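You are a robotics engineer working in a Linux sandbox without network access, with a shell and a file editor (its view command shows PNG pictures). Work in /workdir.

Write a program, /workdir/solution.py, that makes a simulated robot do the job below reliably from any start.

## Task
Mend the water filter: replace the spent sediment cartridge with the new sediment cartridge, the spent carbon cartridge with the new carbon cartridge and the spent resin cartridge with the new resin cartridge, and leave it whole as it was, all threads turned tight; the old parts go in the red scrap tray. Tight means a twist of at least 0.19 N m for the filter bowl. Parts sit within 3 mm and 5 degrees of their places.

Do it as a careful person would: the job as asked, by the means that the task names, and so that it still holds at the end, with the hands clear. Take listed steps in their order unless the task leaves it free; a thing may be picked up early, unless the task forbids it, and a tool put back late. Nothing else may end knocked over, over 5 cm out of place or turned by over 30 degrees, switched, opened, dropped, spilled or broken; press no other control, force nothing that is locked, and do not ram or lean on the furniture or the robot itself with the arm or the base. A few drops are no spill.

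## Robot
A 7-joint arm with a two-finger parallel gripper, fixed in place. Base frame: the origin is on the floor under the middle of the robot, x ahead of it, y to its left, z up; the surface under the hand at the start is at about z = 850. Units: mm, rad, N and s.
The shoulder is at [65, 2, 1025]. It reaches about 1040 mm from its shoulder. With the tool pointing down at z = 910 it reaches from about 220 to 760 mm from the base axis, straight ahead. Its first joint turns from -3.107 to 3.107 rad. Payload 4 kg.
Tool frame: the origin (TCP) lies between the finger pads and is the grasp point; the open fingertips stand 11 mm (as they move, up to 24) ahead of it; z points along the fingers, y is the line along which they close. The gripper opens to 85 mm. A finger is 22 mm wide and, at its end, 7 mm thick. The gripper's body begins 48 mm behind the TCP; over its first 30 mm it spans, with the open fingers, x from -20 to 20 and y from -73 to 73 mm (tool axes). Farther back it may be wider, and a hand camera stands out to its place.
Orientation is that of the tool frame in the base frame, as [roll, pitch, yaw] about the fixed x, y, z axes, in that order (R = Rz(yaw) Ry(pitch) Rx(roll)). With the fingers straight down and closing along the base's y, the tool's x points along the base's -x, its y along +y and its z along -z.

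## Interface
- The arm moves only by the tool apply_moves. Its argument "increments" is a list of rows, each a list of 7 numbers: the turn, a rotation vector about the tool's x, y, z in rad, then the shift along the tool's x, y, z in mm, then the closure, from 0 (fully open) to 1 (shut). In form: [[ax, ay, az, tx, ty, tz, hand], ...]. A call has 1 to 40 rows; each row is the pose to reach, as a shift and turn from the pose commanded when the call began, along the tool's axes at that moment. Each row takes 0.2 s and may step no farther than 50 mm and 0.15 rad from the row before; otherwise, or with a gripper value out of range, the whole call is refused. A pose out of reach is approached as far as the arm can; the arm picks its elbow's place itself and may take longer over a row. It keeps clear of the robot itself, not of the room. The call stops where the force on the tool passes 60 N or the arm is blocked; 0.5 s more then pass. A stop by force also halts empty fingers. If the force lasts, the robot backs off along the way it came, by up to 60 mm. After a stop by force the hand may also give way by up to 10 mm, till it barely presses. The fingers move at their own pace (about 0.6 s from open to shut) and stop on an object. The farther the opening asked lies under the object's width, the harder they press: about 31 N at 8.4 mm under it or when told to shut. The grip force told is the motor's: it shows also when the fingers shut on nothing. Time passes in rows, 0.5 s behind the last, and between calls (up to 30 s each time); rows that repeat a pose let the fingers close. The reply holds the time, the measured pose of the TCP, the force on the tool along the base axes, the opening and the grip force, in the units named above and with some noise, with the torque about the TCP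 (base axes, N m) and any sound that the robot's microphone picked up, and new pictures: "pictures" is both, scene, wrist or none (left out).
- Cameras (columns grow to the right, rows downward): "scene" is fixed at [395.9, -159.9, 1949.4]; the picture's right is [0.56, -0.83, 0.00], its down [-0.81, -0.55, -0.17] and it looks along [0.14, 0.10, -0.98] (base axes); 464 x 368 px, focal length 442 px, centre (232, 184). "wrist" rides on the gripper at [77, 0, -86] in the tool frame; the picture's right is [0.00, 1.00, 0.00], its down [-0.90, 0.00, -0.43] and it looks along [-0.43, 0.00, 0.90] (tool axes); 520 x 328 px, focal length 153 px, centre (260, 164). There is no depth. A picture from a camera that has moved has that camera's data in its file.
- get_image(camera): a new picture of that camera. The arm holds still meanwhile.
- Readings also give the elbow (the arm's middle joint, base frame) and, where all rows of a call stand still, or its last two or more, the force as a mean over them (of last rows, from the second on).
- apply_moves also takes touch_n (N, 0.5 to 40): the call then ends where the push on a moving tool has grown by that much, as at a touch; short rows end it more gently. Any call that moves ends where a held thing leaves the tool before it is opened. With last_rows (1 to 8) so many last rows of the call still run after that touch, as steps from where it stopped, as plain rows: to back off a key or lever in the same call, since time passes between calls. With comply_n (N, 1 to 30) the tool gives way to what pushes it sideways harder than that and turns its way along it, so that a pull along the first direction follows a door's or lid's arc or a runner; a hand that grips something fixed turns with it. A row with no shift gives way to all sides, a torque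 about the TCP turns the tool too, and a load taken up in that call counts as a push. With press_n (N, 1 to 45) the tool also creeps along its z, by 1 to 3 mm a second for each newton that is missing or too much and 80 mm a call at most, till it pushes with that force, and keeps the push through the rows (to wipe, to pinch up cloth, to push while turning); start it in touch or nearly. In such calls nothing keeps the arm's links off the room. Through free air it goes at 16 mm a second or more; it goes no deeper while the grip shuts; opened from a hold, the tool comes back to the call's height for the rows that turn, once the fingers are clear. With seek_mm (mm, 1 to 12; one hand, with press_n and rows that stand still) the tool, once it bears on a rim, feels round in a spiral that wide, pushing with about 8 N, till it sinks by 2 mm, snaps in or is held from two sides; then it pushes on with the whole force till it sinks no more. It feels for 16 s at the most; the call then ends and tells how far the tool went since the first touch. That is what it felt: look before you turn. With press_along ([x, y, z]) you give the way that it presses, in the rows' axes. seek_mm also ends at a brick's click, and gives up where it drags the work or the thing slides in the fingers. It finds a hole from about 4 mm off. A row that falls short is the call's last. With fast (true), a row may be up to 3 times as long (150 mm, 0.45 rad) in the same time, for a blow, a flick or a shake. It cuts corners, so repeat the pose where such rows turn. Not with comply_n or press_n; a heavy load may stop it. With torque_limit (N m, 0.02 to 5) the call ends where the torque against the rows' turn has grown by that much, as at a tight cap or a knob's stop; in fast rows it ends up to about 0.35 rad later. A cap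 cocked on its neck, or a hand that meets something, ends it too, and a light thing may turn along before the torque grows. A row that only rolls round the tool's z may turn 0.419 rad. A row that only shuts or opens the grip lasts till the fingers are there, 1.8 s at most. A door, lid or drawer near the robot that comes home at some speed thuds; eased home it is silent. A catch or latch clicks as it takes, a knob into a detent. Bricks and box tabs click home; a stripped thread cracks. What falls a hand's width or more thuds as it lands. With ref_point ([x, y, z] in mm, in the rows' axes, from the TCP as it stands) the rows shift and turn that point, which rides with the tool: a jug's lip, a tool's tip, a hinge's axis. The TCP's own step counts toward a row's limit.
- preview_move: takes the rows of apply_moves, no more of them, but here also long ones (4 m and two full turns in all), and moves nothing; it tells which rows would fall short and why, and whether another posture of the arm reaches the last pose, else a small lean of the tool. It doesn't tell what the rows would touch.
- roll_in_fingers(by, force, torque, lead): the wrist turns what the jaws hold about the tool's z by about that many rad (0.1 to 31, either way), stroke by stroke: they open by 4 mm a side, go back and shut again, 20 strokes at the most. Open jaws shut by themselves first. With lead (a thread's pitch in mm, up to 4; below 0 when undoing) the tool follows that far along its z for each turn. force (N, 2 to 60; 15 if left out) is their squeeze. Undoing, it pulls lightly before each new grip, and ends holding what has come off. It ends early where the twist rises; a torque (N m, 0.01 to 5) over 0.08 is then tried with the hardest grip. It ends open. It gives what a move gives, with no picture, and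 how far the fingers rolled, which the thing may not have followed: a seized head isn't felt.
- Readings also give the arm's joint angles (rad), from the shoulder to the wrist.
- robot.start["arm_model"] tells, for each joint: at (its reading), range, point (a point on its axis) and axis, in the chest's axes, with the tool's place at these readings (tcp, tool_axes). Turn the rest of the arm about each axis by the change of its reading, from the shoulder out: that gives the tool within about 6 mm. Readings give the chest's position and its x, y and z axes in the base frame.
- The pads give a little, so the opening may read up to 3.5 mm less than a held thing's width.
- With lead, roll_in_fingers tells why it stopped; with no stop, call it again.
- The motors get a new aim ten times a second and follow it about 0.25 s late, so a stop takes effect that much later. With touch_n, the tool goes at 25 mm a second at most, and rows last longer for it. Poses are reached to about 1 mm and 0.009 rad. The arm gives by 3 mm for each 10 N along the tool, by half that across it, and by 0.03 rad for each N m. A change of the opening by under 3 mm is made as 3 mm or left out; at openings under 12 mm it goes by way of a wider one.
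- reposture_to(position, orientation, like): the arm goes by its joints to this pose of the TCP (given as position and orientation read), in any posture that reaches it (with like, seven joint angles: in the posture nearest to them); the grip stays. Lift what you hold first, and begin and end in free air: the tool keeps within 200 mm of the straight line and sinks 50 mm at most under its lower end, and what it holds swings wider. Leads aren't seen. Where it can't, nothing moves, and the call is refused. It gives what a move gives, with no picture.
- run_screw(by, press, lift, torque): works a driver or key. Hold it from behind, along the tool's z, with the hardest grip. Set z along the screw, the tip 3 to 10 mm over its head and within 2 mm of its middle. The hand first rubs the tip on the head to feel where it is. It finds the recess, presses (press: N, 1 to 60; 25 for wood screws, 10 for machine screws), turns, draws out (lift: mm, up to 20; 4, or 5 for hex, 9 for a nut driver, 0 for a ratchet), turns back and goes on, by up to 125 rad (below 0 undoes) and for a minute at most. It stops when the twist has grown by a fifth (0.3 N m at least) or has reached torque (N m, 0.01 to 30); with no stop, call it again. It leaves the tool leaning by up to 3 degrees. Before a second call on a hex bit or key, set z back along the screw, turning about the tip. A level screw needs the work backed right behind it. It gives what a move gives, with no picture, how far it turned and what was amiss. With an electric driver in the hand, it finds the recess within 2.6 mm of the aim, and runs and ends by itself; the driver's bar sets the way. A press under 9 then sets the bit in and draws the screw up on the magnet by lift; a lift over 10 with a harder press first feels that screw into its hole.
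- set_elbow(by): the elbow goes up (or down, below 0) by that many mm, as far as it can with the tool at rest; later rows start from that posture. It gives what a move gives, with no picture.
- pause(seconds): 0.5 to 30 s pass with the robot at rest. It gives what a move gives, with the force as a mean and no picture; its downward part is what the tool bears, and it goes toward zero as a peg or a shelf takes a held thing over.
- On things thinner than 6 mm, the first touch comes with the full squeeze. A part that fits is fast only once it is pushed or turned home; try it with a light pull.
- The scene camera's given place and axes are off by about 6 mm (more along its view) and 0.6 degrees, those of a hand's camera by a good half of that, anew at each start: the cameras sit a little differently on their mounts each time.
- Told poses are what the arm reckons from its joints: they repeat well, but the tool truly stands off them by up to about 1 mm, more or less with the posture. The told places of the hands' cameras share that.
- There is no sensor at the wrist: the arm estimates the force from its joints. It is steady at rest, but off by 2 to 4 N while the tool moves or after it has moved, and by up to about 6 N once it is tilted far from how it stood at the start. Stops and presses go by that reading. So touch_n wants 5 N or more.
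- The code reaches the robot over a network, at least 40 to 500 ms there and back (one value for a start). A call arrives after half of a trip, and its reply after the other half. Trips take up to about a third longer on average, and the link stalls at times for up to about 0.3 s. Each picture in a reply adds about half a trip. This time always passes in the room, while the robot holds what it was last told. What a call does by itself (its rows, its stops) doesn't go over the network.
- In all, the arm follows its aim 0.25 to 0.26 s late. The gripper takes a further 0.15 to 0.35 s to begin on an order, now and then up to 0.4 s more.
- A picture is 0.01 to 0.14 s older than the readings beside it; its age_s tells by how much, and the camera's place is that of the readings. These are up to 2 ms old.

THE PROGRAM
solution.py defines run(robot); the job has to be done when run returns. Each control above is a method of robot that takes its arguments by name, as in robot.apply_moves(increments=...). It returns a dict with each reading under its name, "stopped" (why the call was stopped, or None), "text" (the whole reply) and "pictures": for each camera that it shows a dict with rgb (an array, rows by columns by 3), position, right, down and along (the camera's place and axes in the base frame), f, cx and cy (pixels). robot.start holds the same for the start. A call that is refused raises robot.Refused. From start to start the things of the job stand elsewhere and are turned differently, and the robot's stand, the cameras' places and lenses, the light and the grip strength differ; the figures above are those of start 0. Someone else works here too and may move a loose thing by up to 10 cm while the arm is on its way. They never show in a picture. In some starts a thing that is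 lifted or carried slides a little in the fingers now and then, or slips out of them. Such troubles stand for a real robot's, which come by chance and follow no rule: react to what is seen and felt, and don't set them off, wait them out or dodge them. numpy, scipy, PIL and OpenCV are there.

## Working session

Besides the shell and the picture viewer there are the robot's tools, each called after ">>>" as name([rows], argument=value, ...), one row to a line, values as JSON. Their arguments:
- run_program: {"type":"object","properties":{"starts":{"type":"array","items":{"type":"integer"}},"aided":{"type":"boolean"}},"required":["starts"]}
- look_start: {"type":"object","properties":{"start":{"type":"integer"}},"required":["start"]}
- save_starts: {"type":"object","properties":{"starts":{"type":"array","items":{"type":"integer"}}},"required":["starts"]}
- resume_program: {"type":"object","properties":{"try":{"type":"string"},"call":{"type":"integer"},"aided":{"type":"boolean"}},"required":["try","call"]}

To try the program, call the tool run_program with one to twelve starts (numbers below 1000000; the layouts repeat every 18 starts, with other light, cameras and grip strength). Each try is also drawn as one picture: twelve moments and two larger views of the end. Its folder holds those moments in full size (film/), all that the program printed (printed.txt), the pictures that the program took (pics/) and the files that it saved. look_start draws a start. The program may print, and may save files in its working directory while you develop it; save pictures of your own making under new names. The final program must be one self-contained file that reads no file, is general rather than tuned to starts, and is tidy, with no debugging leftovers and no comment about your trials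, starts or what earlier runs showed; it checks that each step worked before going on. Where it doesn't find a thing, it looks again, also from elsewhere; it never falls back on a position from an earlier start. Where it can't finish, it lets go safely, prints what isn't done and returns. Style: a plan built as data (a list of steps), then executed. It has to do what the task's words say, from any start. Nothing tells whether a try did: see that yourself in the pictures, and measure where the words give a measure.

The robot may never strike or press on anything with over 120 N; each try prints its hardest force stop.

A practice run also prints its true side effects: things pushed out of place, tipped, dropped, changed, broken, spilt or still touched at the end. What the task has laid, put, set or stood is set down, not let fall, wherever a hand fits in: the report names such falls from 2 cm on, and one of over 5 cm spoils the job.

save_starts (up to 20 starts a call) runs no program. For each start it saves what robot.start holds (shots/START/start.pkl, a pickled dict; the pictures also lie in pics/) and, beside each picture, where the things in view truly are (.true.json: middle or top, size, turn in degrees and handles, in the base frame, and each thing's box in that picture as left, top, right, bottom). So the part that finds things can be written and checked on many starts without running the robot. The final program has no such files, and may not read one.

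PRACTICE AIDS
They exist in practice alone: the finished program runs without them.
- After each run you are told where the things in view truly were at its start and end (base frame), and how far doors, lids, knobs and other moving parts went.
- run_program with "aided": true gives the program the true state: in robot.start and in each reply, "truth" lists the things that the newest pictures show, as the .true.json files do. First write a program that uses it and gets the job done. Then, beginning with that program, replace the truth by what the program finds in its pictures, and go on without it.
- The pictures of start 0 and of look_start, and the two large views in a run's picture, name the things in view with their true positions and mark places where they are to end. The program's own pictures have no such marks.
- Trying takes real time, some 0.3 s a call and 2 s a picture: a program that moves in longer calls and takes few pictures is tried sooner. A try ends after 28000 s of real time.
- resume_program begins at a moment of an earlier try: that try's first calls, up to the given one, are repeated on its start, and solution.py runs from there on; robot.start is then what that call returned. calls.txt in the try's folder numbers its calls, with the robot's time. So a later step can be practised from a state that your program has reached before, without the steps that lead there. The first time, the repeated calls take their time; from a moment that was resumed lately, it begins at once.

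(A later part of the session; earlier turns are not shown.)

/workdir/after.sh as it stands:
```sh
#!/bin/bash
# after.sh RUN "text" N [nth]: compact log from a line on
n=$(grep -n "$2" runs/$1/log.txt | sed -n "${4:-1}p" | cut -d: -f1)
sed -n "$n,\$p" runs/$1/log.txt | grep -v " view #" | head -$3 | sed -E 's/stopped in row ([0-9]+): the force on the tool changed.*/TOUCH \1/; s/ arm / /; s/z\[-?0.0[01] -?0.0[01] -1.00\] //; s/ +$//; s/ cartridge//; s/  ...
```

>>> run_program(starts=[5,8,18,20,21,25,30,33,34,40], aided=true)

```text
start 5: the program ran to its end; ended at 1778 s after 900 calls; force stops 0; side effects: wfilter old sediment was dropped, not set down; picture: runs/020_start5/film.png
truly, at the start (base frame, mm): water filter base middle [636.0, -47.0, 876.0], turned -100.0 degrees; new sediment cartridge middle [664.0, 179.0, 896.0], turned 104.0 degrees; new carbon cartridge middle [496.0, 164.0, 901.0], turned -96.0 degrees; new resin cartridge middle [656.0, 321.0, 896.0], turned 143.0 degrees; steady bar middle [636.0, -47.0, 995.0], turned -100.0 degrees; filter bowl middle [650.0, 34.0, 943.0], turned -100.0 degrees; filter bowl middle [636.0, -47.0, 943.0], turned -100.0 degrees; filter bowl middle [621.0, -127.0, 943.0], turned -100.0 degrees; spent sediment cartridge middle [650.0, 34.0, 932.0], turned -100.0 degrees; spent carbon cartridge middle [636.0, -47.0, 932.0], turned -100.0 degrees; spent resin cartridge middle [621.0, -127.0, 932.0], turned -100.0 degrees; red scrap tray top [590.0, -356.0, 854.0], turned -67.0 degrees; toilet roll middle [285.0, -10.0, 900.0], turned -77.0 degrees; guest soap middle [285.0, 190.0, 862.0], turned -88.0 degrees; empty shampoo bottle middle [385.0, -190.0, 907.0], turned -93.0 degrees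; new cartridge tray middle [505.0, 242.0, 854.0], turned -96.0 degrees
truly, at the end (base frame, mm): water filter base middle [636.0, -47.0, 876.0], turned -100.0 degrees; new sediment cartridge middle [664.0, 179.0, 896.0], turned 104.0 degrees; new carbon cartridge middle [496.0, 164.0, 901.0], turned -96.0 degrees; new resin cartridge middle [656.0, 321.0, 896.0], turned 143.0 degrees; steady bar middle [445.0, -109.0, 858.0], turned -169.0 degrees; filter bowl middle [414.0, -5.0, 906.0], turned -155.0 degrees; filter bowl middle [636.0, -47.0, 943.0], turned -100.0 degrees; filter bowl middle [621.0, -127.0, 943.0], turned -100.0 degrees; spent sediment cartridge middle [690.0, -127.0, 869.0], turned -9.0 degrees; spent carbon cartridge middle [636.0, -47.0, 932.0], turned -100.0 degrees; spent resin cartridge middle [621.0, -127.0, 932.0], turned -100.0 degrees; red scrap tray top [590.0, -356.0, 854.0], turned -67.0 degrees; nail lamp start button middle [768.0, -101.0, 958.0], slid to -0.0 (shut 0.0, open 3.0); nail lamp middle [801.0, -65.0, 903.0], turned -90.0 degrees; battery charger middle [795.0, 135.0, 869.0], turned -90.0 degrees; battery charger plug middle [970.0, 20.0, 979.0], turned -90.0 degrees
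truly, parts that move: nail lamp start button slides from 0 (shut) to 3 (open) mm: -0 at the start, -0 to -0 on the way, -0 at the end; uv sanitizer lid turns from 0 (shut) to 105 (open) degrees: -0 at the start, -0 to -0 on the way, -0 at the end; battery tester button slides from 0 (shut) to 3 (open) mm: -0 at the start, -0 to -0 on the way, -0 at the end; uv sanitizer start button slides from 0 (shut) to 3 (open) mm: -0 at the start, -0 to -0 on the way, -0 at the end
unscrew the sediment bowl and stand it aside: TEST DROP ('bowl', False)
put the spent sediment cartridge in the scrap tray: TEST DROP ('spent', False)
put the spent sediment cartridge in the scrap tray: the arm falls short of its aim
put the spent sediment cartridge in the scrap tray: the arm falls short of its aim
put the spent sediment cartridge in the scrap tray: the spent sediment cartridge does not get to its place
put the spent sediment cartridge in the scrap tray: the spent sediment cartridge does not get to its place
put the spent sediment cartridge in the scrap tray: the spent sediment cartridge does not get to its place
put the spent sediment cartridge in the scrap tray: the spent sediment cartridge does not get to its place
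put the spent sediment cartridge in the scrap tray: the spent sediment cartridge does not get to its place
Not done: put the spent sediment cartridge in the scrap tray; seat the new sediment cartridge; put the sediment bowl back; screw the sediment bowl tight; put the steady bar back; take the hand clear

start 8: the program ran to its end; ended at 2022 s after 917 calls; force stops 0; side effects: none; picture: runs/020_start8/film.png
truly, at the start (base frame, mm): water filter base middle [566.0, -97.0, 876.0], turned -106.0 degrees; new sediment cartridge middle [548.0, 317.0, 901.0], turned -36.0 degrees; new carbon cartridge middle [685.0, 150.0, 896.0], turned 27.0 degrees; new resin cartridge middle [494.0, 123.0, 896.0], turned 74.0 degrees; steady bar middle [566.0, -97.0, 995.0], turned -106.0 degrees; filter bowl middle [589.0, -18.0, 943.0], turned -106.0 degrees; filter bowl middle [566.0, -97.0, 943.0], turned -106.0 degrees; filter bowl middle [543.0, -176.0, 943.0], turned -106.0 degrees; spent sediment cartridge middle [589.0, -18.0, 932.0], turned -106.0 degrees; spent carbon cartridge middle [566.0, -97.0, 932.0], turned -106.0 degrees; spent resin cartridge middle [543.0, -176.0, 932.0], turned -106.0 degrees; red scrap tray top [605.0, -365.0, 854.0], turned -95.0 degrees; toilet roll middle [285.0, -10.0, 900.0], turned -77.0 degrees; guest soap middle [285.0, 190.0, 862.0], turned -88.0 degrees; empty shampoo bottle middle [385.0, -190.0, 907.0], turned -93.0 degrees; amber shade middle [345.0, 310.0, 857.0], turned -89.0 degrees
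truly, at the end (base frame, mm): water filter base middle [566.0, -97.0, 876.0], turned -106.0 degrees; new sediment cartridge middle [548.0, 317.0, 901.0], turned -36.0 degrees; new carbon cartridge middle [685.0, 150.0, 896.0], turned 27.0 degrees; new resin cartridge middle [494.0, 123.0, 896.0], turned 74.0 degrees; steady bar middle [596.0, -237.0, 867.0], turned -175.0 degrees; filter bowl middle [589.0, -18.0, 943.0], turned -106.0 degrees; filter bowl middle [566.0, -97.0, 943.0], turned -106.0 degrees; filter bowl middle [543.0, -175.0, 943.0], turned -106.0 degrees; spent sediment cartridge middle [589.0, -18.0, 932.0], turned -106.0 degrees; spent carbon cartridge middle [566.0, -97.0, 932.0], turned -106.0 degrees; spent resin cartridge middle [543.0, -175.0, 932.0], turned -106.0 degrees; red scrap tray top [606.0, -367.0, 854.0], turned -95.0 degrees; nail lamp start button middle [767.0, -101.0, 958.0], slid to -0.0 (shut 0.0, open 3.0); uv sanitizer lid middle [799.0, -330.0, 922.0], turned to -0.0 degrees (shut 0.0, open 105.0); uv sanitizer middle [800.0, -330.0, 882.0], turned -90.0 degrees; uv sanitizer start button middle [728.0, -405.0, 888.0], slid to -0.0 (shut 0.0, open 3.0)
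truly, parts that move: nail lamp start button slides from 0 (shut) to 3 (open) mm: -0 at the start, -0 to -0 on the way, -0 at the end; uv sanitizer lid turns from 0 (shut) to 105 (open) degrees: -0 at the start, -0 to -0 on the way, -0 at the end; uv sanitizer start button slides from 0 (shut) to 3 (open) mm: -0 at the start, -0 to -0 on the way, -0 at the end
take the steady bar off: TEST DROP ('bar', False)
take the steady bar off: the steady bar does not get to its place
take the steady bar off: the steady bar does not get to its place
take the steady bar off: the steady bar does not get to its place
take the steady bar off: the steady bar does not get to its place
take the steady bar off: the steady bar does not get to its place
take the steady bar off: the steady bar does not get to its place
take the steady bar off: the steady bar does not get to its place
Not done: take the steady bar off; tell the stations apart; unscrew the sediment bowl and stand it aside; put the spent sediment cartridge in the scrap tray; seat the new sediment cartridge; put the sediment bowl back; screw the sediment bowl tight; put the steady bar back; take the hand clear

start 18: the program ran to its end; ended at 884 s after 379 calls; force stops 0; side effects: wfilter old resin was dropped, not set down; picture: runs/020_start18/film.png
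truly, at the start (base frame, mm): water filter base middle [585.0, -44.0, 876.0], turned -90.0 degrees; new sediment cartridge middle [685.0, 203.0, 896.0], turned -127.0 degrees; new carbon cartridge middle [538.0, 329.0, 896.0], turned -125.0 degrees; new resin cartridge middle [719.0, 329.0, 896.0], turned -13.0 degrees; steady bar middle [585.0, -44.0, 995.0], turned -90.0 degrees; filter bowl middle [585.0, 38.0, 943.0], turned -90.0 degrees; filter bowl middle [585.0, -44.0, 943.0], turned -90.0 degrees; filter bowl middle [585.0, -126.0, 943.0], turned -90.0 degrees; spent sediment cartridge middle [585.0, 38.0, 932.0], turned -90.0 degrees; spent carbon cartridge middle [585.0, -44.0, 932.0], turned -90.0 degrees; red scrap tray top [605.0, -321.0, 854.0], turned -87.0 degrees; toilet roll middle [335.0, 40.0, 900.0], turned -77.0 degrees; empty shampoo bottle middle [435.0, -140.0, 907.0], turned -93.0 degrees; guest soap middle [335.0, 240.0, 862.0], turned -88.0 degrees; amber shade middle [395.0, 360.0, 857.0], turned -89.0 degrees; new cartridge tray middle [620.0, 290.0, 854.0], turned -90.0 degrees
truly, at the end (base frame, mm): water filter base middle [585.0, -44.0, 876.0], turned -91.0 degrees; new sediment cartridge middle [685.0, 203.0, 896.0], turned -127.0 degrees; new carbon cartridge middle [538.0, 329.0, 896.0], turned -125.0 degrees; new resin cartridge middle [584.0, -126.0, 932.0], turned 145.0 degrees; steady bar middle [585.0, -44.0, 995.0], turned -91.0 degrees; filter bowl middle [586.0, 38.0, 943.0], turned -91.0 degrees; filter bowl middle [585.0, -44.0, 943.0], turned -91.0 degrees; filter bowl middle [584.0, -126.0, 943.0], turned -34.0 degrees; spent sediment cartridge middle [586.0, 38.0, 932.0], turned -91.0 degrees; spent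 carbon cartridge middle [585.0, -44.0, 932.0], turned -91.0 degrees; spent resin cartridge middle [570.0, -239.0, 886.0], turned 91.0 degrees; red scrap tray top [604.0, -321.0, 854.0], turned -87.0 degrees; empty shampoo bottle middle [435.0, -140.0, 907.0], turned -93.0 degrees; toilet roll middle [335.0, 40.0, 900.0], turned -77.0 degrees; nail lamp start button middle [817.0, -51.0, 958.0], slid to -0.0 (shut 0.0, open 3.0); guest soap middle [335.0, 240.0, 862.0], turned -88.0 degrees
truly, parts that move: nail lamp start button slides from 0 (shut) to 3 (open) mm: -0 at the start, -0 to -0 on the way, -0 at the end; uv sanitizer lid turns from 0 (shut) to 105 (open) degrees: -0 at the start, -0 to -0 on the way, -0 at the end; uv sanitizer start button slides from 0 (shut) to 3 (open) mm: -0 at the start, -0 to -0 on the way, -0 at the end; saturday lid of the weekly pill box turns from 0 (shut) to 120 (open) degrees: -0 at the start, -0 to -0 on the way, -0 at the end; battery tester button slides from 0 (shut) to 3 (open) mm: -0 at the start, -0 to -0 on the way, -0 at the end; toothbrush button slides from 0 (shut) to 3 (open) mm: -0 at the start, -0 to -0 on the way, -0 at the end
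take the steady bar off: it slipped out of the fingers
take the steady bar off: the filter is not to be seen
unscrew the resin bowl and stand it aside: TEST DROP ('bowl', False)
put the spent resin cartridge in the scrap tray: TEST DROP ('spent', False)
seat the new resin cartridge: TEST DROP ('new', True)
The filter is mended.

start 20: the program ran to its end; ended at 615 s after 346 calls; force stops 0; side effects: none; picture: runs/020_start20/film.png
truly, at the start (base frame, mm): water filter base middle [561.0, -98.0, 876.0], turned -70.0 degrees; new sediment cartridge middle [537.0, 139.0, 901.0], turned 17.0 degrees; new carbon cartridge middle [655.0, 129.0, 896.0], turned -112.0 degrees; new resin cartridge middle [506.0, 268.0, 901.0], turned -139.0 degrees; steady bar middle [561.0, -98.0, 995.0], turned -70.0 degrees; filter bowl middle [532.0, -21.0, 943.0], turned -70.0 degrees; filter bowl middle [561.0, -98.0, 943.0], turned -70.0 degrees; filter bowl middle [589.0, -175.0, 943.0], turned -70.0 degrees; spent sediment cartridge middle [532.0, -21.0, 932.0], turned -70.0 degrees; spent carbon cartridge middle [561.0, -98.0, 932.0], turned -70.0 degrees; spent resin cartridge middle [589.0, -175.0, 932.0], turned -70.0 degrees; red scrap tray top [577.0, -379.0, 854.0], turned -82.0 degrees; toilet roll middle [285.0, -60.0, 900.0], turned -77.0 degrees; empty shampoo bottle middle [385.0, -240.0, 907.0], turned -93.0 degrees; guest soap middle [285.0, 140.0, 862.0], turned -88.0 degrees; new cartridge tray middle [535.0, 183.0, 854.0], turned -85.0 degrees
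truly, at the end (base frame, mm): water filter base middle [561.0, -98.0, 876.0], turned -70.0 degrees; new sediment cartridge middle [537.0, 139.0, 901.0], turned 17.0 degrees; new carbon cartridge middle [560.0, -98.0, 932.0], turned -135.0 degrees; new resin cartridge middle [506.0, 268.0, 901.0], turned -139.0 degrees; steady bar middle [560.0, -97.0, 995.0], turned -70.0 degrees; filter bowl middle [532.0, -21.0, 943.0], turned -70.0 degrees; filter bowl middle [561.0, -98.0, 943.0], turned 101.0 degrees; filter bowl middle [589.0, -175.0, 943.0], turned -70.0 degrees; spent sediment cartridge middle [532.0, -21.0, 932.0], turned -70.0 degrees; spent carbon cartridge middle [571.0, -326.0, 873.0], turned 99.0 degrees; spent resin cartridge middle [589.0, -175.0, 932.0], turned -70.0 degrees; red scrap tray top [577.0, -379.0, 854.0], turned -82.0 degrees; toilet roll middle [285.0, -60.0, 900.0], turned -77.0 degrees; empty shampoo bottle middle [380.0, -243.0, 907.0], turned -95.0 degrees; nail lamp start button middle [767.0, -151.0, 958.0], slid to -0.0 (shut 0.0, open 3.0); guest soap middle [285.0, 140.0, 862.0], turned -88.0 degrees
truly, parts that move: nail lamp start button slides from 0 (shut) to 3 (open) mm: -0 at the start, -0 to -0 on the way, -0 at the end; uv sanitizer start button slides from 0 (shut) to 3 (open) mm: -0 at the start, -0 to -0 on the way, -0 at the end; uv sanitizer lid turns from 0 (shut) to 105 (open) degrees: -0 at the start, -0 to -0 on the way, -0 at the end; battery tester button slides from 0 (shut) to 3 (open) mm: -0 at the start, -0 to -0 on the way, -0 at the end
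unscrew the carbon bowl and stand it aside: TEST DROP ('bowl', False)
put the spent carbon cartridge in the scrap tray: TEST DROP ('spent', False)
put the carbon bowl back: TEST DROP ('bowl', True)
The filter is mended.

start 21: the program ran to its end; ended at 867 s after 396 calls; force stops 0; side effects: wfilter old resin was dropped, not set down; picture: runs/020_start21/film.png
truly, at the start (base frame, mm): water filter base middle [587.0, -41.0, 876.0], turned -63.0 degrees; new sediment cartridge middle [688.0, 230.0, 896.0], turned 49.0 degrees; new carbon cartridge middle [668.0, 302.0, 896.0], turned -34.0 degrees; new resin cartridge middle [488.0, 231.0, 896.0], turned 86.0 degrees; steady bar middle [587.0, -41.0, 995.0], turned -63.0 degrees; filter bowl middle [549.0, 32.0, 943.0], turned -63.0 degrees; filter bowl middle [587.0, -41.0, 943.0], turned -63.0 degrees; filter bowl middle [625.0, -114.0, 943.0], turned -63.0 degrees; spent sediment cartridge middle [549.0, 32.0, 932.0], turned -63.0 degrees; spent carbon cartridge middle [587.0, -41.0, 932.0], turned -63.0 degrees; spent resin cartridge middle [625.0, -114.0, 932.0], turned -63.0 degrees; red scrap tray top [621.0, -314.0, 854.0], turned -102.0 degrees; guest soap middle [285.0, 240.0, 862.0], turned -88.0 degrees; toilet roll middle [285.0, 40.0, 900.0], turned -77.0 degrees; amber shade middle [345.0, 360.0, 857.0], turned -89.0 degrees
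truly, at the end (base frame, mm): water filter base middle [586.0, -41.0, 876.0], turned -63.0 degrees; new sediment cartridge middle [688.0, 230.0, 896.0], turned 49.0 degrees; new carbon cartridge middle [668.0, 302.0, 896.0], turned -34.0 degrees; new resin cartridge middle [488.0, 231.0, 896.0], turned 86.0 degrees; steady bar middle [427.0, 90.0, 858.0], turned -97.0 degrees; filter bowl middle [549.0, 32.0, 943.0], turned -63.0 degrees; filter bowl middle [586.0, -41.0, 943.0], turned -63.0 degrees; filter bowl middle [498.0, -177.0, 906.0], turned 36.0 degrees; spent sediment cartridge middle [549.0, 32.0, 932.0], turned -63.0 degrees; spent carbon cartridge middle [586.0, -41.0, 932.0], turned -63.0 degrees; spent resin cartridge middle [700.0, -151.0, 868.0], turned -3.0 degrees; red scrap tray top [621.0, -314.0, 854.0], turned -102.0 degrees; nail lamp start button middle [768.0, -51.0, 958.0], slid to -0.0 (shut 0.0, open 3.0); uv sanitizer lid middle [800.0, -280.0, 922.0], turned to -0.0 degrees (shut 0.0, open 105.0); uv sanitizer middle [800.0, -280.0, 882.0], turned -90.0 degrees; nail lamp middle [800.0, -15.0, 903.0], turned -90.0 degrees
truly, parts that move: saturday lid of the weekly pill box turns from 0 (shut) to 120 (open) degrees: -0 at the start, -0 to -0 on the way, -0 at the end; nail lamp start button slides from 0 (shut) to 3 (open) mm: -0 at the start, -0 to -0 on the way, -0 at the end; uv sanitizer lid turns from 0 (shut) to 105 (open) degrees: -0 at the start, -0 to -0 on the way, -0 at the end; uv sanitizer start button slides from 0 (shut) to 3 (open) mm: -0 at the start, -0 to -0 on the way, -0 at the end
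unscrew the resin bowl and stand it aside: TEST DROP ('bowl', False)
put the spent resin cartridge in the scrap tray: TEST DROP ('spent', False)
put the spent resin cartridge in the scrap tray: something is in the way of the spent resin cartridge
put the spent resin cartridge in the scrap tray: something is in the way of the spent resin cartridge
put the spent resin cartridge in the scrap tray: something is in the way of the spent resin cartridge
put the spent resin cartridge in the scrap tray: something is in the way of the spent resin cartridge
put the spent resin cartridge in the scrap tray: something is in the way of the spent resin cartridge
put the spent resin cartridge in the scrap tray: something is in the way of the spent resin cartridge
put the spent resin cartridge in the scrap tray: something is in the way of the spent resin cartridge
Not done: put the spent resin cartridge in the scrap tray; seat the new resin cartridge; put the resin bowl back; screw the resin bowl tight; put the steady bar back; take the hand clear

start 25: the program ran to its end; ended at 753 s after 405 calls; force stops 0; side effects: wfilter old resin was dropped, not set down; picture: runs/020_start25/film.png
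truly, at the start (base frame, mm): water filter base middle [613.0, -162.0, 876.0], turned -90.0 degrees; new sediment cartridge middle [676.0, 60.0, 896.0], turned 15.0 degrees; new carbon cartridge middle [502.0, 1.0, 896.0], turned -163.0 degrees; new resin cartridge middle [486.0, 159.0, 896.0], turned 151.0 degrees; steady bar middle [613.0, -162.0, 995.0], turned -90.0 degrees; filter bowl middle [613.0, -80.0, 943.0], turned -90.0 degrees; filter bowl middle [613.0, -162.0, 943.0], turned -90.0 degrees; filter bowl middle [613.0, -244.0, 943.0], turned -90.0 degrees; spent sediment cartridge middle [613.0, -80.0, 932.0], turned -90.0 degrees; spent carbon cartridge middle [613.0, -162.0, 932.0], turned -90.0 degrees; spent resin cartridge middle [613.0, -244.0, 932.0], turned -90.0 degrees; red scrap tray top [513.0, -428.0, 854.0], turned -86.0 degrees; toilet roll middle [285.0, -110.0, 900.0], turned -77.0 degrees; guest soap middle [285.0, 90.0, 862.0], turned -88.0 degrees; amber shade middle [345.0, 210.0, 857.0], turned -89.0 degrees; empty shampoo bottle middle [385.0, -290.0, 907.0], turned -93.0 degrees
truly, at the end (base frame, mm): water filter base middle [613.0, -162.0, 876.0], turned -90.0 degrees; new sediment cartridge middle [676.0, 60.0, 896.0], turned 15.0 degrees; new carbon cartridge middle [502.0, 9.0, 896.0], turned -163.0 degrees; new resin cartridge middle [486.0, 159.0, 896.0], turned 151.0 degrees; steady bar middle [358.0, 74.0, 858.0], turned -113.0 degrees; filter bowl middle [613.0, -80.0, 943.0], turned -90.0 degrees; filter bowl middle [613.0, -162.0, 943.0], turned -90.0 degrees; filter bowl middle [432.0, -114.0, 906.0], turned -179.0 degrees; spent sediment cartridge middle [613.0, -80.0, 932.0], turned -90.0 degrees; spent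 carbon cartridge middle [613.0, -162.0, 932.0], turned -90.0 degrees; spent resin cartridge middle [626.0, -235.0, 938.0], turned -94.0 degrees; red scrap tray top [513.0, -428.0, 854.0], turned -86.0 degrees; nail lamp start button middle [767.0, -201.0, 958.0], slid to -0.0 (shut 0.0, open 3.0); nail lamp middle [800.0, -165.0, 903.0], turned -90.0 degrees; uv sanitizer lid middle [799.0, -430.0, 922.0], turned to -0.0 degrees (shut 0.0, open 105.0); empty shampoo bottle middle [385.0, -290.0, 907.0], turned -93.0 degrees
truly, parts that move: nail lamp start button slides from 0 (shut) to 3 (open) mm: -0 at the start, -0 to -0 on the way, -0 at the end; uv sanitizer lid turns from 0 (shut) to 105 (open) degrees: -0 at the start, -0 to -0 on the way, -0 at the end; uv sanitizer start button slides from 0 (shut) to 3 (open) mm: -0 at the start, -0 to -0 on the way, -0 at the end
unscrew the resin bowl and stand it aside: TEST DROP ('bowl', False)
unscrew the resin bowl and stand it aside: something is in the way of the resin bowl
put the spent resin cartridge in the scrap tray: TEST DROP ('spent', False)
put the spent resin cartridge in the scrap tray: the spent resin cartridge is not where it was
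put the spent resin cartridge in the scrap tray: the spent resin cartridge is not where it was
put the spent resin cartridge in the scrap tray: the spent resin cartridge is not where it was
put the spent resin cartridge in the scrap tray: the spent resin cartridge is not where it was
put the spent resin cartridge in the scrap tray: the spent resin cartridge is not where it was
put the spent resin cartridge in the scrap tray: the spent resin cartridge is not where it was
put the spent resin cartridge in the scrap tray: the spent resin cartridge is not where it was
Not done: put the spent resin cartridge in the scrap tray; seat the new resin cartridge; put the resin bowl back; screw the resin bowl tight; put the steady bar back; take the hand clear

start 30: the program ran to its end; ended at 1057 s after 533 calls; force stops 0; side effects: wfilter bowl was dropped, not set down; wfilter new sediment was dropped, not set down; wfilter old sediment was dropped, not set down; wfilter bar was dropped, not set down; picture: runs/020_start30/film.png
truly, at the start (base frame, mm): water filter base middle [682.0, -50.0, 876.0], turned -130.0 degrees; new sediment cartridge middle [593.0, 203.0, 896.0], turned -36.0 degrees; new carbon cartridge middle [587.0, 323.0, 896.0], turned 63.0 degrees; new resin cartridge middle [765.0, 188.0, 896.0], turned 22.0 degrees; steady bar middle [682.0, -50.0, 995.0], turned -130.0 degrees; filter bowl middle [736.0, 13.0, 943.0], turned -130.0 degrees; filter bowl middle [682.0, -50.0, 943.0], turned -130.0 degrees; filter bowl middle [629.0, -112.0, 943.0], turned -130.0 degrees; spent sediment cartridge middle [736.0, 13.0, 932.0], turned -130.0 degrees; spent carbon cartridge middle [682.0, -50.0, 932.0], turned -130.0 degrees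; spent resin cartridge middle [629.0, -112.0, 932.0], turned -130.0 degrees; red scrap tray top [675.0, -316.0, 854.0], turned -99.0 degrees; empty shampoo bottle middle [485.0, -140.0, 907.0], turned -93.0 degrees; toilet roll middle [385.0, 40.0, 900.0], turned -77.0 degrees
truly, at the end (base frame, mm): water filter base middle [682.0, -49.0, 876.0], turned -130.0 degrees; new sediment cartridge middle [735.0, 14.0, 932.0], turned 167.0 degrees; new carbon cartridge middle [587.0, 323.0, 896.0], turned 63.0 degrees; new resin cartridge middle [765.0, 188.0, 896.0], turned 22.0 degrees; steady bar middle [682.0, -49.0, 995.0], turned -130.0 degrees; filter bowl middle [735.0, 14.0, 943.0], turned 124.0 degrees; filter bowl middle [682.0, -49.0, 943.0], turned -130.0 degrees; filter bowl middle [629.0, -112.0, 943.0], turned -130.0 degrees; spent sediment cartridge middle [666.0, -253.0, 900.0], turned -126.0 degrees; spent carbon cartridge middle [682.0, -49.0, 932.0], turned -130.0 degrees; spent resin cartridge middle [629.0, -112.0, 932.0], turned -130.0 degrees; red scrap tray top [676.0, -322.0, 854.0], turned -101.0 degrees; toilet roll middle [385.0, 40.0, 900.0], turned -77.0 degrees; empty shampoo bottle middle [485.0, -140.0, 907.0], turned -93.0 degrees; guest soap middle [385.0, 240.0, 862.0], turned -88.0 degrees
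truly, parts that move: nail lamp start button slides from 0 (shut) to 3 (open) mm: -0 at the start, -0 to -0 on the way, -0 at the end; uv sanitizer lid turns from 0 (shut) to 105 (open) degrees: -0 at the start, -0 to -0 on the way, -0 at the end; uv sanitizer start button slides from 0 (shut) to 3 (open) mm: -0 at the start, -0 to -0 on the way, -0 at the end; saturday lid of the weekly pill box turns from 0 (shut) to 120 (open) degrees: -0 at the start, -0 to -0 on the way, -0 at the end; friday lid of the weekly pill box turns from 0 (shut) to 120 (open) degrees: -0 at the start, -0 to -0 on the way, -0 at the end; battery tester button slides from 0 (shut) to 3 (open) mm: -0 at the start, -0 to -0 on the way, -0 at the end
take the steady bar off: TEST DROP ('bar', False)
unscrew the sediment bowl and stand it aside: TEST DROP ('bowl', False)
put the spent sediment cartridge in the scrap tray: TEST DROP ('spent', False)
seat the new sediment cartridge: TEST DROP ('new', True)
put the sediment bowl back: TEST DROP ('bowl', True)
put the steady bar back: TEST DROP ('bar', True)
The filter is mended.

start 33: the program ran to its end; ended at 3084 s after 1413 calls; force stops 0; side effects: wfilter old resin was dropped, not set down; wfilter bowl was dropped, not set down; wfilter new resin was dropped, not set down; wfilter bar was dropped, not set down; picture: runs/020_start33/film.png
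truly, at the start (base frame, mm): water filter base middle [583.0, -119.0, 876.0], turned -116.0 degrees; new sediment cartridge middle [485.0, 307.0, 896.0], turned 176.0 degrees; new carbon cartridge middle [596.0, 147.0, 901.0], turned -148.0 degrees; new resin cartridge middle [584.0, 216.0, 901.0], turned -175.0 degrees; steady bar middle [583.0, -119.0, 995.0], turned -116.0 degrees; filter bowl middle [619.0, -45.0, 943.0], turned -116.0 degrees; filter bowl middle [583.0, -119.0, 943.0], turned -116.0 degrees; filter bowl middle [547.0, -192.0, 943.0], turned -116.0 degrees; spent sediment cartridge middle [619.0, -45.0, 932.0], turned -116.0 degrees; spent carbon cartridge middle [583.0, -119.0, 932.0], turned -116.0 degrees; spent resin cartridge middle [547.0, -192.0, 932.0], turned -116.0 degrees; red scrap tray top [584.0, -405.0, 854.0], turned -111.0 degrees; empty shampoo bottle middle [385.0, -240.0, 907.0], turned -93.0 degrees; toilet roll middle [285.0, -60.0, 900.0], turned -77.0 degrees; red scrap tray middle [584.0, -405.0, 865.0], turned -111.0 degrees; nail lamp start button middle [767.0, -151.0, 958.0], slid to -0.0 (shut 0.0, open 3.0)
truly, at the end (base frame, mm): water filter base middle [583.0, -119.0, 876.0], turned -116.0 degrees; new sediment cartridge middle [485.0, 307.0, 896.0], turned 176.0 degrees; new carbon cartridge middle [596.0, 147.0, 901.0], turned -148.0 degrees; new resin cartridge middle [547.0, -193.0, 932.0], turned -138.0 degrees; steady bar middle [464.0, -65.0, 867.0], turned -110.0 degrees; filter bowl middle [619.0, -45.0, 943.0], turned -116.0 degrees; filter bowl middle [583.0, -119.0, 943.0], turned -116.0 degrees; filter bowl middle [547.0, -193.0, 943.0], turned -26.0 degrees; spent sediment cartridge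 middle [619.0, -45.0, 932.0], turned -116.0 degrees; spent carbon cartridge middle [583.0, -119.0, 932.0], turned -116.0 degrees; spent resin cartridge middle [593.0, -323.0, 886.0], turned -133.0 degrees; red scrap tray top [584.0, -405.0, 854.0], turned -111.0 degrees; empty shampoo bottle middle [385.0, -240.0, 907.0], turned -93.0 degrees; toilet roll middle [285.0, -60.0, 900.0], turned -77.0 degrees; nail lamp start button middle [767.0, -151.0, 958.0], slid to -0.0 (shut 0.0, open 3.0); guest soap middle [285.0, 140.0, 862.0], turned -88.0 degrees
truly, parts that move: nail lamp start button slides from 0 (shut) to 3 (open) mm: -0 at the start, -0 to -0 on the way, -0 at the end; battery tester button slides from 0 (shut) to 3 (open) mm: -0 at the start, -0 to -0 on the way, -0 at the end; saturday lid of the weekly pill box turns from 0 (shut) to 120 (open) degrees: -0 at the start, -0 to -0 on the way, -0 at the end; uv sanitizer start button slides from 0 (shut) to 3 (open) mm: -0 at the start, -0 to -0 on the way, -0 at the end; uv sanitizer lid turns from 0 (shut) to 105 (open) degrees: -0 at the start, -0 to -0 on the way, -0 at the end; ultrasonic cleaner lid turns from 0 (shut) to 105 (open) degrees: -0 at the start, -0 to -0 on the way, -0 at the end; toothbrush button slides from 0 (shut) to 3 (open) mm: -0 at the start, -0 to -0 on the way, -0 at the end; friday lid of the weekly pill box turns from 0 (shut) to 120 (open) degrees: -0 at the start, -0 to -0 on the way, -0 at the end
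take the steady bar off: TEST DROP ('bar', False)
unscrew the resin bowl and stand it aside: TEST DROP ('bowl', False)
put the spent resin cartridge in the scrap tray: TEST DROP ('spent', False)
seat the new resin cartridge: TEST DROP ('new', True)
put the resin bowl back: TEST DROP ('bowl', True)
put the steady bar back: TEST DROP ('bar', True)
put the steady bar back: the steady bar does not get to its place
put the steady bar back: the steady bar does not get to its place
put the steady bar back: the steady bar does not get to its place
put the steady bar back: the steady bar does not get to its place
put the steady bar back: the steady bar does not get to its place
put the steady bar back: the steady bar does not get to its place
put the steady bar back: the steady bar does not get to its place
Not done: put the steady bar back; take the hand clear

start 34: the program ran to its end; ended at 2366 s after 899 calls; force stops 0; side effects: none; picture: runs/020_start34/film.png
truly, at the start (base frame, mm): water filter base middle [527.0, -46.0, 876.0], turned -109.0 degrees; new sediment cartridge middle [487.0, 301.0, 896.0], turned -178.0 degrees; new carbon cartridge middle [660.0, 264.0, 896.0], turned -95.0 degrees; new resin cartridge middle [490.0, 165.0, 896.0], turned -178.0 degrees; steady bar middle [527.0, -46.0, 995.0], turned -109.0 degrees; filter bowl middle [554.0, 32.0, 943.0], turned -109.0 degrees; filter bowl middle [527.0, -46.0, 943.0], turned -109.0 degrees; filter bowl middle [500.0, -123.0, 943.0], turned -109.0 degrees; spent sediment cartridge middle [554.0, 32.0, 932.0], turned -109.0 degrees; spent carbon cartridge middle [527.0, -46.0, 932.0], turned -109.0 degrees; spent resin cartridge middle [500.0, -123.0, 932.0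], turned -109.0 degrees; red scrap tray top [578.0, -317.0, 854.0], turned -80.0 degrees; empty shampoo bottle middle [385.0, -140.0, 907.0], turned -93.0 degrees; toilet roll middle [285.0, 40.0, 900.0], turned -77.0 degrees
truly, at the end (base frame, mm): water filter base middle [527.0, -46.0, 876.0], turned -109.0 degrees; new sediment cartridge middle [487.0, 301.0, 896.0], turned -178.0 degrees; new carbon cartridge middle [660.0, 264.0, 896.0], turned -95.0 degrees; new resin cartridge middle [490.0, 165.0, 896.0], turned -178.0 degrees; steady bar middle [373.0, 149.0, 867.0], turned -61.0 degrees; filter bowl middle [554.0, 32.0, 943.0], turned -109.0 degrees; filter bowl middle [527.0, -46.0, 943.0], turned -109.0 degrees; filter bowl middle [500.0, -123.0, 943.0], turned -109.0 degrees; spent sediment cartridge middle [554.0, 32.0, 932.0], turned -109.0 degrees; spent carbon cartridge middle [527.0, -46.0, 932.0], turned -109.0 degrees; spent resin cartridge middle [500.0, -123.0, 932.0], turned -109.0 degrees; red scrap tray top [578.0, -317.0, 854.0], turned -80.0 degrees; guest soap middle [268.0, 239.0, 862.0], turned -77.0 degrees; toilet roll middle [283.0, 40.0, 900.0], turned -76.0 degrees; amber shade middle [345.0, 360.0, 857.0], turned -89.0 degrees; new cartridge tray middle [570.0, 290.0, 854.0], turned -90.0 degrees
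truly, parts that move: nail lamp start button slides from 0 (shut) to 3 (open) mm: -0 at the start, -0 to -0 on the way, -0 at the end
take the steady bar off: TEST DROP ('bar', False)
take the steady bar off: the steady bar does not get to its place
take the steady bar off: the steady bar does not get to its place
take the steady bar off: the steady bar does not get to its place
take the steady bar off: the steady bar does not get to its place
take the steady bar off: the steady bar does not get to its place
take the steady bar off: the steady bar does not get to its place
take the steady bar off: the steady bar does not get to its place
Not done: take the steady bar off; tell the stations apart; unscrew the sediment bowl and stand it aside; put the spent sediment cartridge in the scrap tray; seat the new sediment cartridge; put the sediment bowl back; screw the sediment bowl tight; put the steady bar back; take the hand clear

start 40: the program ran to its end; ended at 1119 s after 611 calls; force stops 0; side effects: none; picture: runs/020_start40/film.png
truly, at the start (base frame, mm): water filter base middle [510.0, -49.0, 876.0], turned -97.0 degrees; new sediment cartridge middle [644.0, 116.0, 896.0], turned -58.0 degrees; new carbon cartridge middle [671.0, 240.0, 896.0], turned -172.0 degrees; new resin cartridge middle [556.0, 285.0, 901.0], turned -133.0 degrees; steady bar middle [510.0, -49.0, 995.0], turned -97.0 degrees; filter bowl middle [520.0, 33.0, 943.0], turned -97.0 degrees; filter bowl middle [510.0, -49.0, 943.0], turned -97.0 degrees; filter bowl middle [500.0, -130.0, 943.0], turned -97.0 degrees; spent sediment cartridge middle [520.0, 33.0, 932.0], turned -97.0 degrees; spent carbon cartridge middle [510.0, -49.0, 932.0], turned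 -97.0 degrees; spent resin cartridge middle [500.0, -130.0, 932.0], turned -97.0 degrees; red scrap tray top [516.0, -366.0, 854.0], turned -93.0 degrees; amber shade middle [345.0, 310.0, 857.0], turned -89.0 degrees; guest soap middle [285.0, 190.0, 862.0], turned -88.0 degrees; new cartridge tray middle [536.0, 243.0, 854.0], turned -91.0 degrees; saturday lid of the weekly pill box middle [482.0, 435.0, 874.0], turned to -0.0 degrees (shut 0.0, open 120.0)
truly, at the end (base frame, mm): water filter base middle [510.0, -49.0, 876.0], turned -97.0 degrees; new sediment cartridge middle [644.0, 116.0, 896.0], turned -58.0 degrees; new carbon cartridge middle [671.0, 240.0, 896.0], turned -172.0 degrees; steady bar middle [510.0, -48.0, 995.0], turned -97.0 degrees; filter bowl middle [520.0, 33.0, 943.0], turned -97.0 degrees; filter bowl middle [510.0, -49.0, 943.0], turned -97.0 degrees; filter bowl middle [500.0, -130.0, 943.0], turned -92.0 degrees; spent resin cartridge middle [512.0, -430.0, 873.0], turned -93.0 degrees; red scrap tray top [515.0, -370.0, 854.0], turned -93.0 degrees; empty shampoo bottle middle [405.0, -192.0, 907.0], turned -93.0 degrees; toilet roll middle [285.0, -10.0, 900.0], turned -77.0 degrees; nail lamp start button middle [767.0, -101.0, 958.0], slid to -0.0 (shut 0.0, open 3.0); guest soap middle [285.0, 190.0, 862.0], turned -88.0 degrees; new cartridge tray middle [536.0, 243.0, 854.0], turned -91.0 degrees; nail lamp middle [800.0, -65.0, 903.0], turned -90.0 degrees
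truly, parts that move: saturday lid of the weekly pill box turns from 0 (shut) to 120 (open) degrees: -0 at the start, -0 to -0 on the way, -0 at the end; nail lamp start button slides from 0 (shut) to 3 (open) mm: -0 at the start, -0 to -0 on the way, -0 at the end; uv sanitizer lid turns from 0 (shut) to 105 (open) degrees: -0 at the start, -0 to -0 on the way, -0 at the end; uv sanitizer start button slides from 0 (shut) to 3 (open) mm: -0 at the start, -0 to -0 on the way, -0 at the end; friday lid of the weekly pill box turns from 0 (shut) to 120 (open) degrees: -0 at the start, -0 to -0 on the way, -0 at the end; battery tester button slides from 0 (shut) to 3 (open) mm: -0 at the start, -0 to -0 on the way, -0 at the end; toothbrush button slides from 0 (shut) to 3 (open) mm: -0 at the start, -0 to -0 on the way, -0 at the end
unscrew the resin bowl and stand it aside: TEST DROP ('bowl', False)
put the spent resin cartridge in the scrap tray: TEST DROP ('spent', False)
seat the new resin cartridge: TEST DROP ('new', True)
put the resin bowl back: TEST DROP ('bowl', True)
put the steady bar back: TEST DROP ('bar', True)
put the steady bar back: something is in the way of the steady bar
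put the steady bar back: the steady bar is not where it was
The filter is mended.
```

```bash
cd /workdir; W=175 ./after.sh 020_start34 "TEST DROP" 44 | grep -v "arm #" | cut -c1-200
```

```text
  60.7 mishap TEST DROP ('bar', False)
  60.7 step ===== take the steady bar off @31
  62.0 #32 [410.6 163.2 1060.4] o40.4 F[2 -1 0]
  66.7 #33 [501.7 -43.5 1080.0] o85.2 F[1 1 -0]
  66.7 view MOVED toilet roll [285 40 900] [-2 0 0] 0
  66.7 filter 0.97 230 [527.0 -45.5 885.9] h70.9 chg [0.2 -0.1 -0.1] ['[-0.0 0.5]']
  69.9 #35 [423.0 168.6 1180.7] z[0.22 0.10 -0.97] o85.2 F[1 -0 1]
  69.9 sightings steady bar | 0.70/0.71 [338 152 868][-0.8 -0.1 0.6] | 0.62/0.82 [343 120 868][-0.8 -0.1 0.6] | 0.61/0.82 [335 178 869][-0.8 -0.1 0.6] TRUE [([339, 153, 867.0]
  86.0 #38 [323.4 144.3 1079.6] o85.2 F[2 -1 1]
  86.0 sightings steady bar | 0.95/0.97 [339 153 867][1.0 0.1 -0.0] | 0.59/0.81 [335 185 867][-1.0 -0.1 0.0] | 0.55/0.78 [344 113 867][1.0 0.1 -0.0] TRUE [([339, 153, 867.0], 
  86.0 tray 0.12 4 [579.3 -319.9 850.0] h101.3
  91.3 #41 [329.8 222.0 1059.5] o85.2 F[1 -2 1]
  96.6 #44 [349.0 137.1 1060.0] o85.2 F[-1 -1 0]
  99.9 #45 [348.2 84.1 1059.6] o85.2 F[1 1 0]
  99.9 measure steady bar 0.98 317 [330.8 152.6 866.1] ax[0.991 0.131 -0.003]  ERR[-0.3 0.6 -0.9] tilt90
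  99.9 grasp steady bar inf None None
  99.9 nudge steady bar [ 0.99  0.13 -0.  ] 40.0 36.0
 107.0 #48 [330.5 152.8 1040.0] o0.0 F[0 -2 1]
 112.9 #49 [330.8 152.3 919.5] o0.0 F[1 -1 1]
 115.6 #50 [330.9 152.2 908.1] o0.0 F[1 -1 1] TOUCH 9
 119.8 #51 [366.0 157.1 907.8] o0.0 F[-1 -1 6]
 122.2 #52 [365.8 157.1 1058.3] o0.0 F[1 -1 0]
 125.0 #53 [322.9 144.6 1080.2] o85.2 F[1 -2 0]
 125.0 view MOVED steady bar [339 153 867] [35 5 0] 90
 125.0 sightings steady bar | 0.97/1.00 [374 158 867][1.0 0.1 -0.0] | 0.64/0.87 [378 130 867][-1.0 -0.1 0.0] | 0.57/0.80 [369 196 867][-1.0 -0.1 0.0] TRUE [([374, 158, 867.0],
 125.0 tray 0.12 4 [579.4 -320.5 850.0] h101.3
 130.4 #56 [364.8 227.5 1059.3] o85.2 F[1 -1 0]
 135.6 #59 [382.4 143.6 1060.9] o85.2 F[1 -0 0]
 138.9 #60 [383.5 89.0 1059.3] o85.2 F[0 -0 1]
 138.9 measure steady bar 1.00 323 [365.8 157.2 866.2] ax[0.991 0.132 -0.011]  ERR[-0.3 0.3 -0.9] tilt90
 138.9 grasp steady bar inf None None
 138.9 nudge steady bar [ 0.99  0.13 -0.  ] 40.0 40.0
 145.9 #63 [365.8 157.0 1040.0] o0.0 F[1 -1 1]
 151.8 #64 [365.5 157.3 919.1] o0.0 F[0 -1 1]
 154.5 #65 [365.4 157.4 907.8] o0.0 F[1 -2 2] TOUCH 9
 158.5 #66 [401.0 162.4 907.8] o0.0 F[-2 -2 8]
 161.0 #67 [400.7 161.9 1057.7] o0.0 F[-0 -2 -1]
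 163.8 #68 [351.9 147.2 1079.4] o85.2 F[2 -1 1]
 163.8 view MOVED steady bar [374 158 867] [35 5 0] 90
 163.8 sightings steady bar | 0.89/1.00 [409 162 867][1.0 0.1 0.0] | 0.61/0.87 [406 188 867][1.0 0.1 0.0] | 0.57/0.81 [412 125 867][-1.0 -0.1 -0.0] TRUE [([409, 163, 867.0], 9
 163.8 tray 0.00 0 [578.8 -317.3 850.0] h100.6
 169.7 #71 [401.9 231.9 1059.6] o85.2 F[1 -2 1]
 174.8 #74 [416.4 146.8 1059.9] o85.2 F[2 -0 -0]
 178.1 #75 [415.8 92.6 1060.4] o85.2 F[1 -0 1]
```

```bash
cd /workdir && python3 dsum.py 020 18 20 30 40 | cut -c1-420; grep -c nudge runs/020_*/log.txt
```

```text
020_start18 
  59 DROP take the steady bar of: 66 !the filter is not to be seen! 107 g48 OnBench 
  288 DROP unscrew the resin bowl: 323 g337 LaidOnBench 387 g76 OnBench 
  473 DROP put the spent resin ca: bore0.52/0.88 
  546 DROP seat the new resin car: bore1.00/0.88 583 g298 OnBench 640 g0 OnFilter
020_start20 
  171 DROP unscrew the carbon bow: MV(bottle 0 [-4 -5 0]) 197 g455 OnBench 
  259 DROP put the spent carbon c: bore0.92/0.99 288 g62 InTray 
  373 DROP put the carbon bowl ba: MV(bottle 0 [-1 2 0]) 398 g216 OnBench 443 g14 OnFilter
020_start30 
  57 DROP take the steady bar of: 
  216 DROP unscrew the sediment b: 249 g455 LaidOnBench 310 g62 OnBench 
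  379 DROP put the spent sediment: 398 g64 InTray 
  456 DROP seat the new sediment : bore0.72/1.07 483 g700 LaidOnBench bore0.93/1.01 548 g236 OnBench 602 g22 OnFilter 
  670 DROP put the sediment bowl : 703 g317 LaidOnBench 759 g211 OnBench 817 g25 OnFilter 
  980 DROP put the steady bar bac: 1009 g13 OnFilter
020_start40 
  174 DROP unscrew the resin bowl: 198 ginf 198 nudge4.0/4.0 233 ginf 233 nudge40.0/4.0 265 g1223 265 nudge10.0/4.0 296 g1166 296 nudge4.0/4.0 327 g1192 327 nudge4.0/6.0 358 g414 LaidOnBench 411 g48 OnBench 
  476 DROP put the spent resin ca: bore1.00/0.88 507 g64 InTray 
  565 DROP seat the new resin car: bore1.00/0.76 612 g570 LaidOnBench bore1.03/0.70 660 g217 OnBench 706 g0 OnFilter 
  760 DROP put the resin bowl bac: 791 g300 OnBench 827 g0 OnFilter 
  978 DROP put the steady bar bac: 1002 g890 1011 !something is in the way of the ste! 1016 g1090 1016 nudge40.0/4.0 MV(bottle 0 [20 -2 0]) 1045 g115 1058 !the steady bar is not where it was! 1081 g16 MV(bar 180 [-54 14 0]) OnFilter
runs/020_start18/log.txt:0
runs/020_start20/log.txt:0
runs/020_start21/log.txt:10
runs/020_start25/log.txt:1
runs/020_start30/log.txt:0
runs/020_start33/log.txt:56
runs/020_start34/log.txt:56
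runs/020_start40/log.txt:6
runs/020_start5/log.txt:44
runs/020_start8/log.txt:56
```

```bash
cd /workdir && for r in runs/01[0-9]_* runs/02*; do [ -f $r/log.txt ] || continue; n=$(grep -n "slipped out" $r/log.txt | cut -d: -f1); for k in $n; do echo "${r#runs/}: $(head -$k $r/log.txt | grep ' step ' | tail -1 | cut -c1-60) | $(head -$k $r/log.txt | grep ' arm ' | tail -2 | sed -E 's/ z\[[^]]*\]//; s/ F\[.*q\[[^]]*\]//; s/ arm #[0-9]+//; s/: the held.*//' | tr '\n' ' ')"; done; done | cut -c1-230; echo; echo slides; for r in runs/013* runs/014* runs/017*; do grep " hold " $r/log.txt | sed -E 's/.* hold ([a-z ]+) [01]\.[0-9]+ [0-9]+ chg \[[^ ]+ [^ ]+ ([^]]+)\].*/\1 \2/' | awk -v r=${r#runs/} '{v=$NF; if (v<-2.8) printf "%s %s %s %s; ", r,$1,$2,v}'; done; echo
```

```text
014_start2:  548.9 step ===== put the carbon bowl back @323 |  559.8 [415.4 -132.2 959.5] o48.6    561.4 [435.2 -116.7 1108.9] o33.2 stopped in row 7 
014_start7:  536.7 step ===== put the carbon bowl back @318 |  547.4 [468.2 -192.4 959.9] o50.0    549.2 [504.5 -162.0 1108.5] o35.6 stopped in row 7 
016_start9:   67.8 step ===== unscrew the resin bowl and stand it aside  |  179.1 [509.9 -31.0 1014.3] o49.7    181.4 [509.7 -31.0 1080.3] o39.2 stopped in row 7 
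020_start18:   38.1 step ===== take the steady bar off @18 |   57.0 [584.5 -43.3 1012.4] o34.0     59.6 [584.2 -43.4 1028.4] o23.6 stopped in row 3 

slides
013_start12 new sediment -3.2; 013_start12 carbon bowl -20.3; 013_start14 new carbon -6.5; 014_start1 steady bar -3.9; 014_start11 carbon bowl -7.5; 014_start11 carbon bowl -3.6; 014_start4 resin bowl -2.9; 014_start4 spent resin -4.5; 014_start6 carbon bowl -6.5; 014_start7 new sediment -4.2; 014_start9 sediment bowl -5.2; 014_start9 new resin -5.1; 017_start1 new sediment -6.5; 017_start1 resin bowl -3.0; 017_start13 carbon bowl -2.9; 017_start2 sediment bowl -16.9; 017_start23 spent sediment -3.9; 017_start24 resin bowl -15.2; 017_start24 resin bowl -7.2; 017_start26 carbon bowl -3.0; 017_start26 new carbon -3.7; 017_start32 new resin -9.2; 
```

```bash
cd /workdir && for s in 5 21 8; do echo "== $s"; n=$(grep -n "TEST DROP" runs/020_start$s/log.txt | tail -1 | cut -d: -f1); sed -n "$n,\$p" runs/020_start$s/log.txt | grep "measure\|grasp\|nudge\|mishap\|MOVED\|TOUCH\|stopped" | sed -E 's/ q\[[^]]*\]//; s/stopped in row ([0-9]+): the force on the tool changed.*/TOUCH \1/; s/ cartridge//; s/ M-?[0-9.]+//' | head -15 | cut -c1-150; done
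```

```text
== 5
 255.3 mishap TEST DROP ('spent', False)
 281.9 mishap the arm falls short of its aim
 316.4 measure spent sediment 0.29 77 [726.4 -147.6 863.0] ax[-0.848 0.468 0.249]  ERR[-1.6 -2.0 -15.5] tilt122
 316.4 grasp spent sediment 2620 [694.3 -123.9 879.5] ax[-0.204 -0.053 -0.977] [-0.09 1.77 -0.36]
 316.4 nudge spent sediment [-0.51 -0.86  0.  ] 4.0 4.0
 327.8 arm #199 [693.1 -115.9 938.1] z[-0.00 0.00 -1.00] o0.0 F[0 0 2] TOUCH 23
 345.9 measure spent sediment 0.27 71 [726.2 -147.3 862.7] ax[-0.840 0.479 0.254]  ERR[-1.5 -1.2 -15.6] tilt122
 345.9 grasp spent sediment 2770 [693.4 -126.5 880.0] ax[-0.145 0.089 -0.985] [0.06 1.68 -0.33]
 345.9 nudge spent sediment [-0.52 -0.85  0.  ] 4.0 4.0
 357.5 arm #213 [693.1 -116.8 937.8] z[0.00 -0.00 -1.00] o0.0 F[1 -1 -0] TOUCH 22
 375.6 measure spent sediment 0.31 81 [726.9 -147.7 863.6] ax[-0.866 0.428 0.257]  ERR[-1.9 -4.0 -14.6] tilt122
 375.6 grasp spent sediment 1339 [701.2 -133.2 878.6] ax[-0.068 0.218 -0.974] [0.19 1.61 -0.27]
 375.6 nudge spent sediment [-0.53 -0.85  0.  ] 4.0 4.0
 387.2 arm #227 [693.3 -116.5 937.9] z[0.00 -0.00 -1.00] o0.0 F[0 -0 0] TOUCH 22
 405.1 measure spent sediment 0.27 72 [725.7 -148.8 862.7] ax[-0.802 0.545 0.243]  ERR[-0.2 0.2 -16.1] tilt122
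== 21
 299.4 mishap TEST DROP ('spent', False)
 333.2 measure spent resin 0.74 227 [709.9 -101.7 869.9] ax[0.020 -1.000 0.004]  ERR[-0.2 0.3 1.1] tilt90
 333.2 grasp spent resin 418 [713.0 -161.6 883.0] ax[-0.138 -0.274 -0.952] [-0.29 1.63 -1.42]
 345.7 measure spent resin 0.67 74 [711.8 -192.3 870.1] ax[-0.016 1.000 -0.004]  ERR[0.0 1.7 0.9] tilt90
 348.4 arm #181 [712.7 -161.0 951.2] z[-0.10 -0.29 -0.95] o49.1 F[1 1 1] TOUCH 8
 348.4 mishap something is in the way of the spent resin
 354.3 grasp spent resin 1560 [709.3 -160.3 882.8] ax[0.149 -0.002 -0.989] [0.04 1.10 1.86]
 354.3 nudge spent resin [-1.   -0.02  0.  ] 4.0 4.0
 370.0 arm #188 [719.6 -146.2 910.5] z[0.01 0.00 -1.00] o0.0 F[0 1 1] TOUCH 13
 389.7 measure spent resin 0.80 246 [709.7 -102.3 870.0] ax[0.017 -1.000 -0.001]  ERR[-0.5 0.7 0.9] tilt89
 389.7 grasp spent resin 419 [710.7 -162.3 882.9] ax[0.005 -0.266 -0.964] [-0.28 1.29 -1.50]
 402.6 measure spent resin 0.68 75 [711.1 -193.1 869.6] ax[-0.007 1.000 0.001]  ERR[-0.2 1.8 0.6] tilt89
 405.4 arm #205 [711.4 -161.8 948.8] z[0.01 -0.27 -0.96] o49.1 F[1 2 2] TOUCH 9
 405.4 mishap something is in the way of the spent resin
 411.1 grasp spent resin 1628 [710.9 -161.2 882.6] ax[-0.000 0.001 -1.000] [0.00 1.41 -1.32]
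== 8
  49.9 mishap TEST DROP ('bar', False)
  58.9 view MOVED red scrap tray [605 -365 865] [1 -2 0] 0
  83.6 measure steady bar 0.84 271 [578.2 -234.3 872.9] ax[-0.079 -0.996 -0.035]  ERR[-0.4 0.7 5.6] tilt90
  83.6 grasp steady bar inf None None
  83.6 nudge steady bar [ 0.08  1.   -0.  ] 4.0 4.0
  98.0 arm #49 [577.3 -250.1 907.6] z[0.01 -0.00 -1.00] o0.0 F[-0 1 -0] TOUCH 17
 107.4 view MOVED steady bar [578 -243 867] [1 4 0] 90
 117.8 measure steady bar 0.90 290 [579.4 -230.7 867.3] ax[-0.077 -0.997 -0.027]  ERR[-0.3 0.4 0.1] tilt90
 117.8 grasp steady bar inf None None
 117.8 nudge steady bar [ 0.08  1.   -0.  ] 4.0 4.0
 132.0 arm #65 [578.4 -247.4 907.8] z[0.00 -0.00 -1.00] o0.0 F[1 3 1] TOUCH 11
 150.9 measure steady bar 0.89 288 [579.5 -230.6 868.1] ax[-0.073 -0.997 -0.032]  ERR[-0.1 0.4 0.9] tilt90
 150.9 grasp steady bar inf None None
 150.9 nudge steady bar [ 0.07  1.   -0.  ] 4.0 4.0
 164.5 arm #80 [578.0 -246.7 907.8] z[0.00 -0.00 -1.00] o0.0 F[1 2 1] TOUCH 12
```

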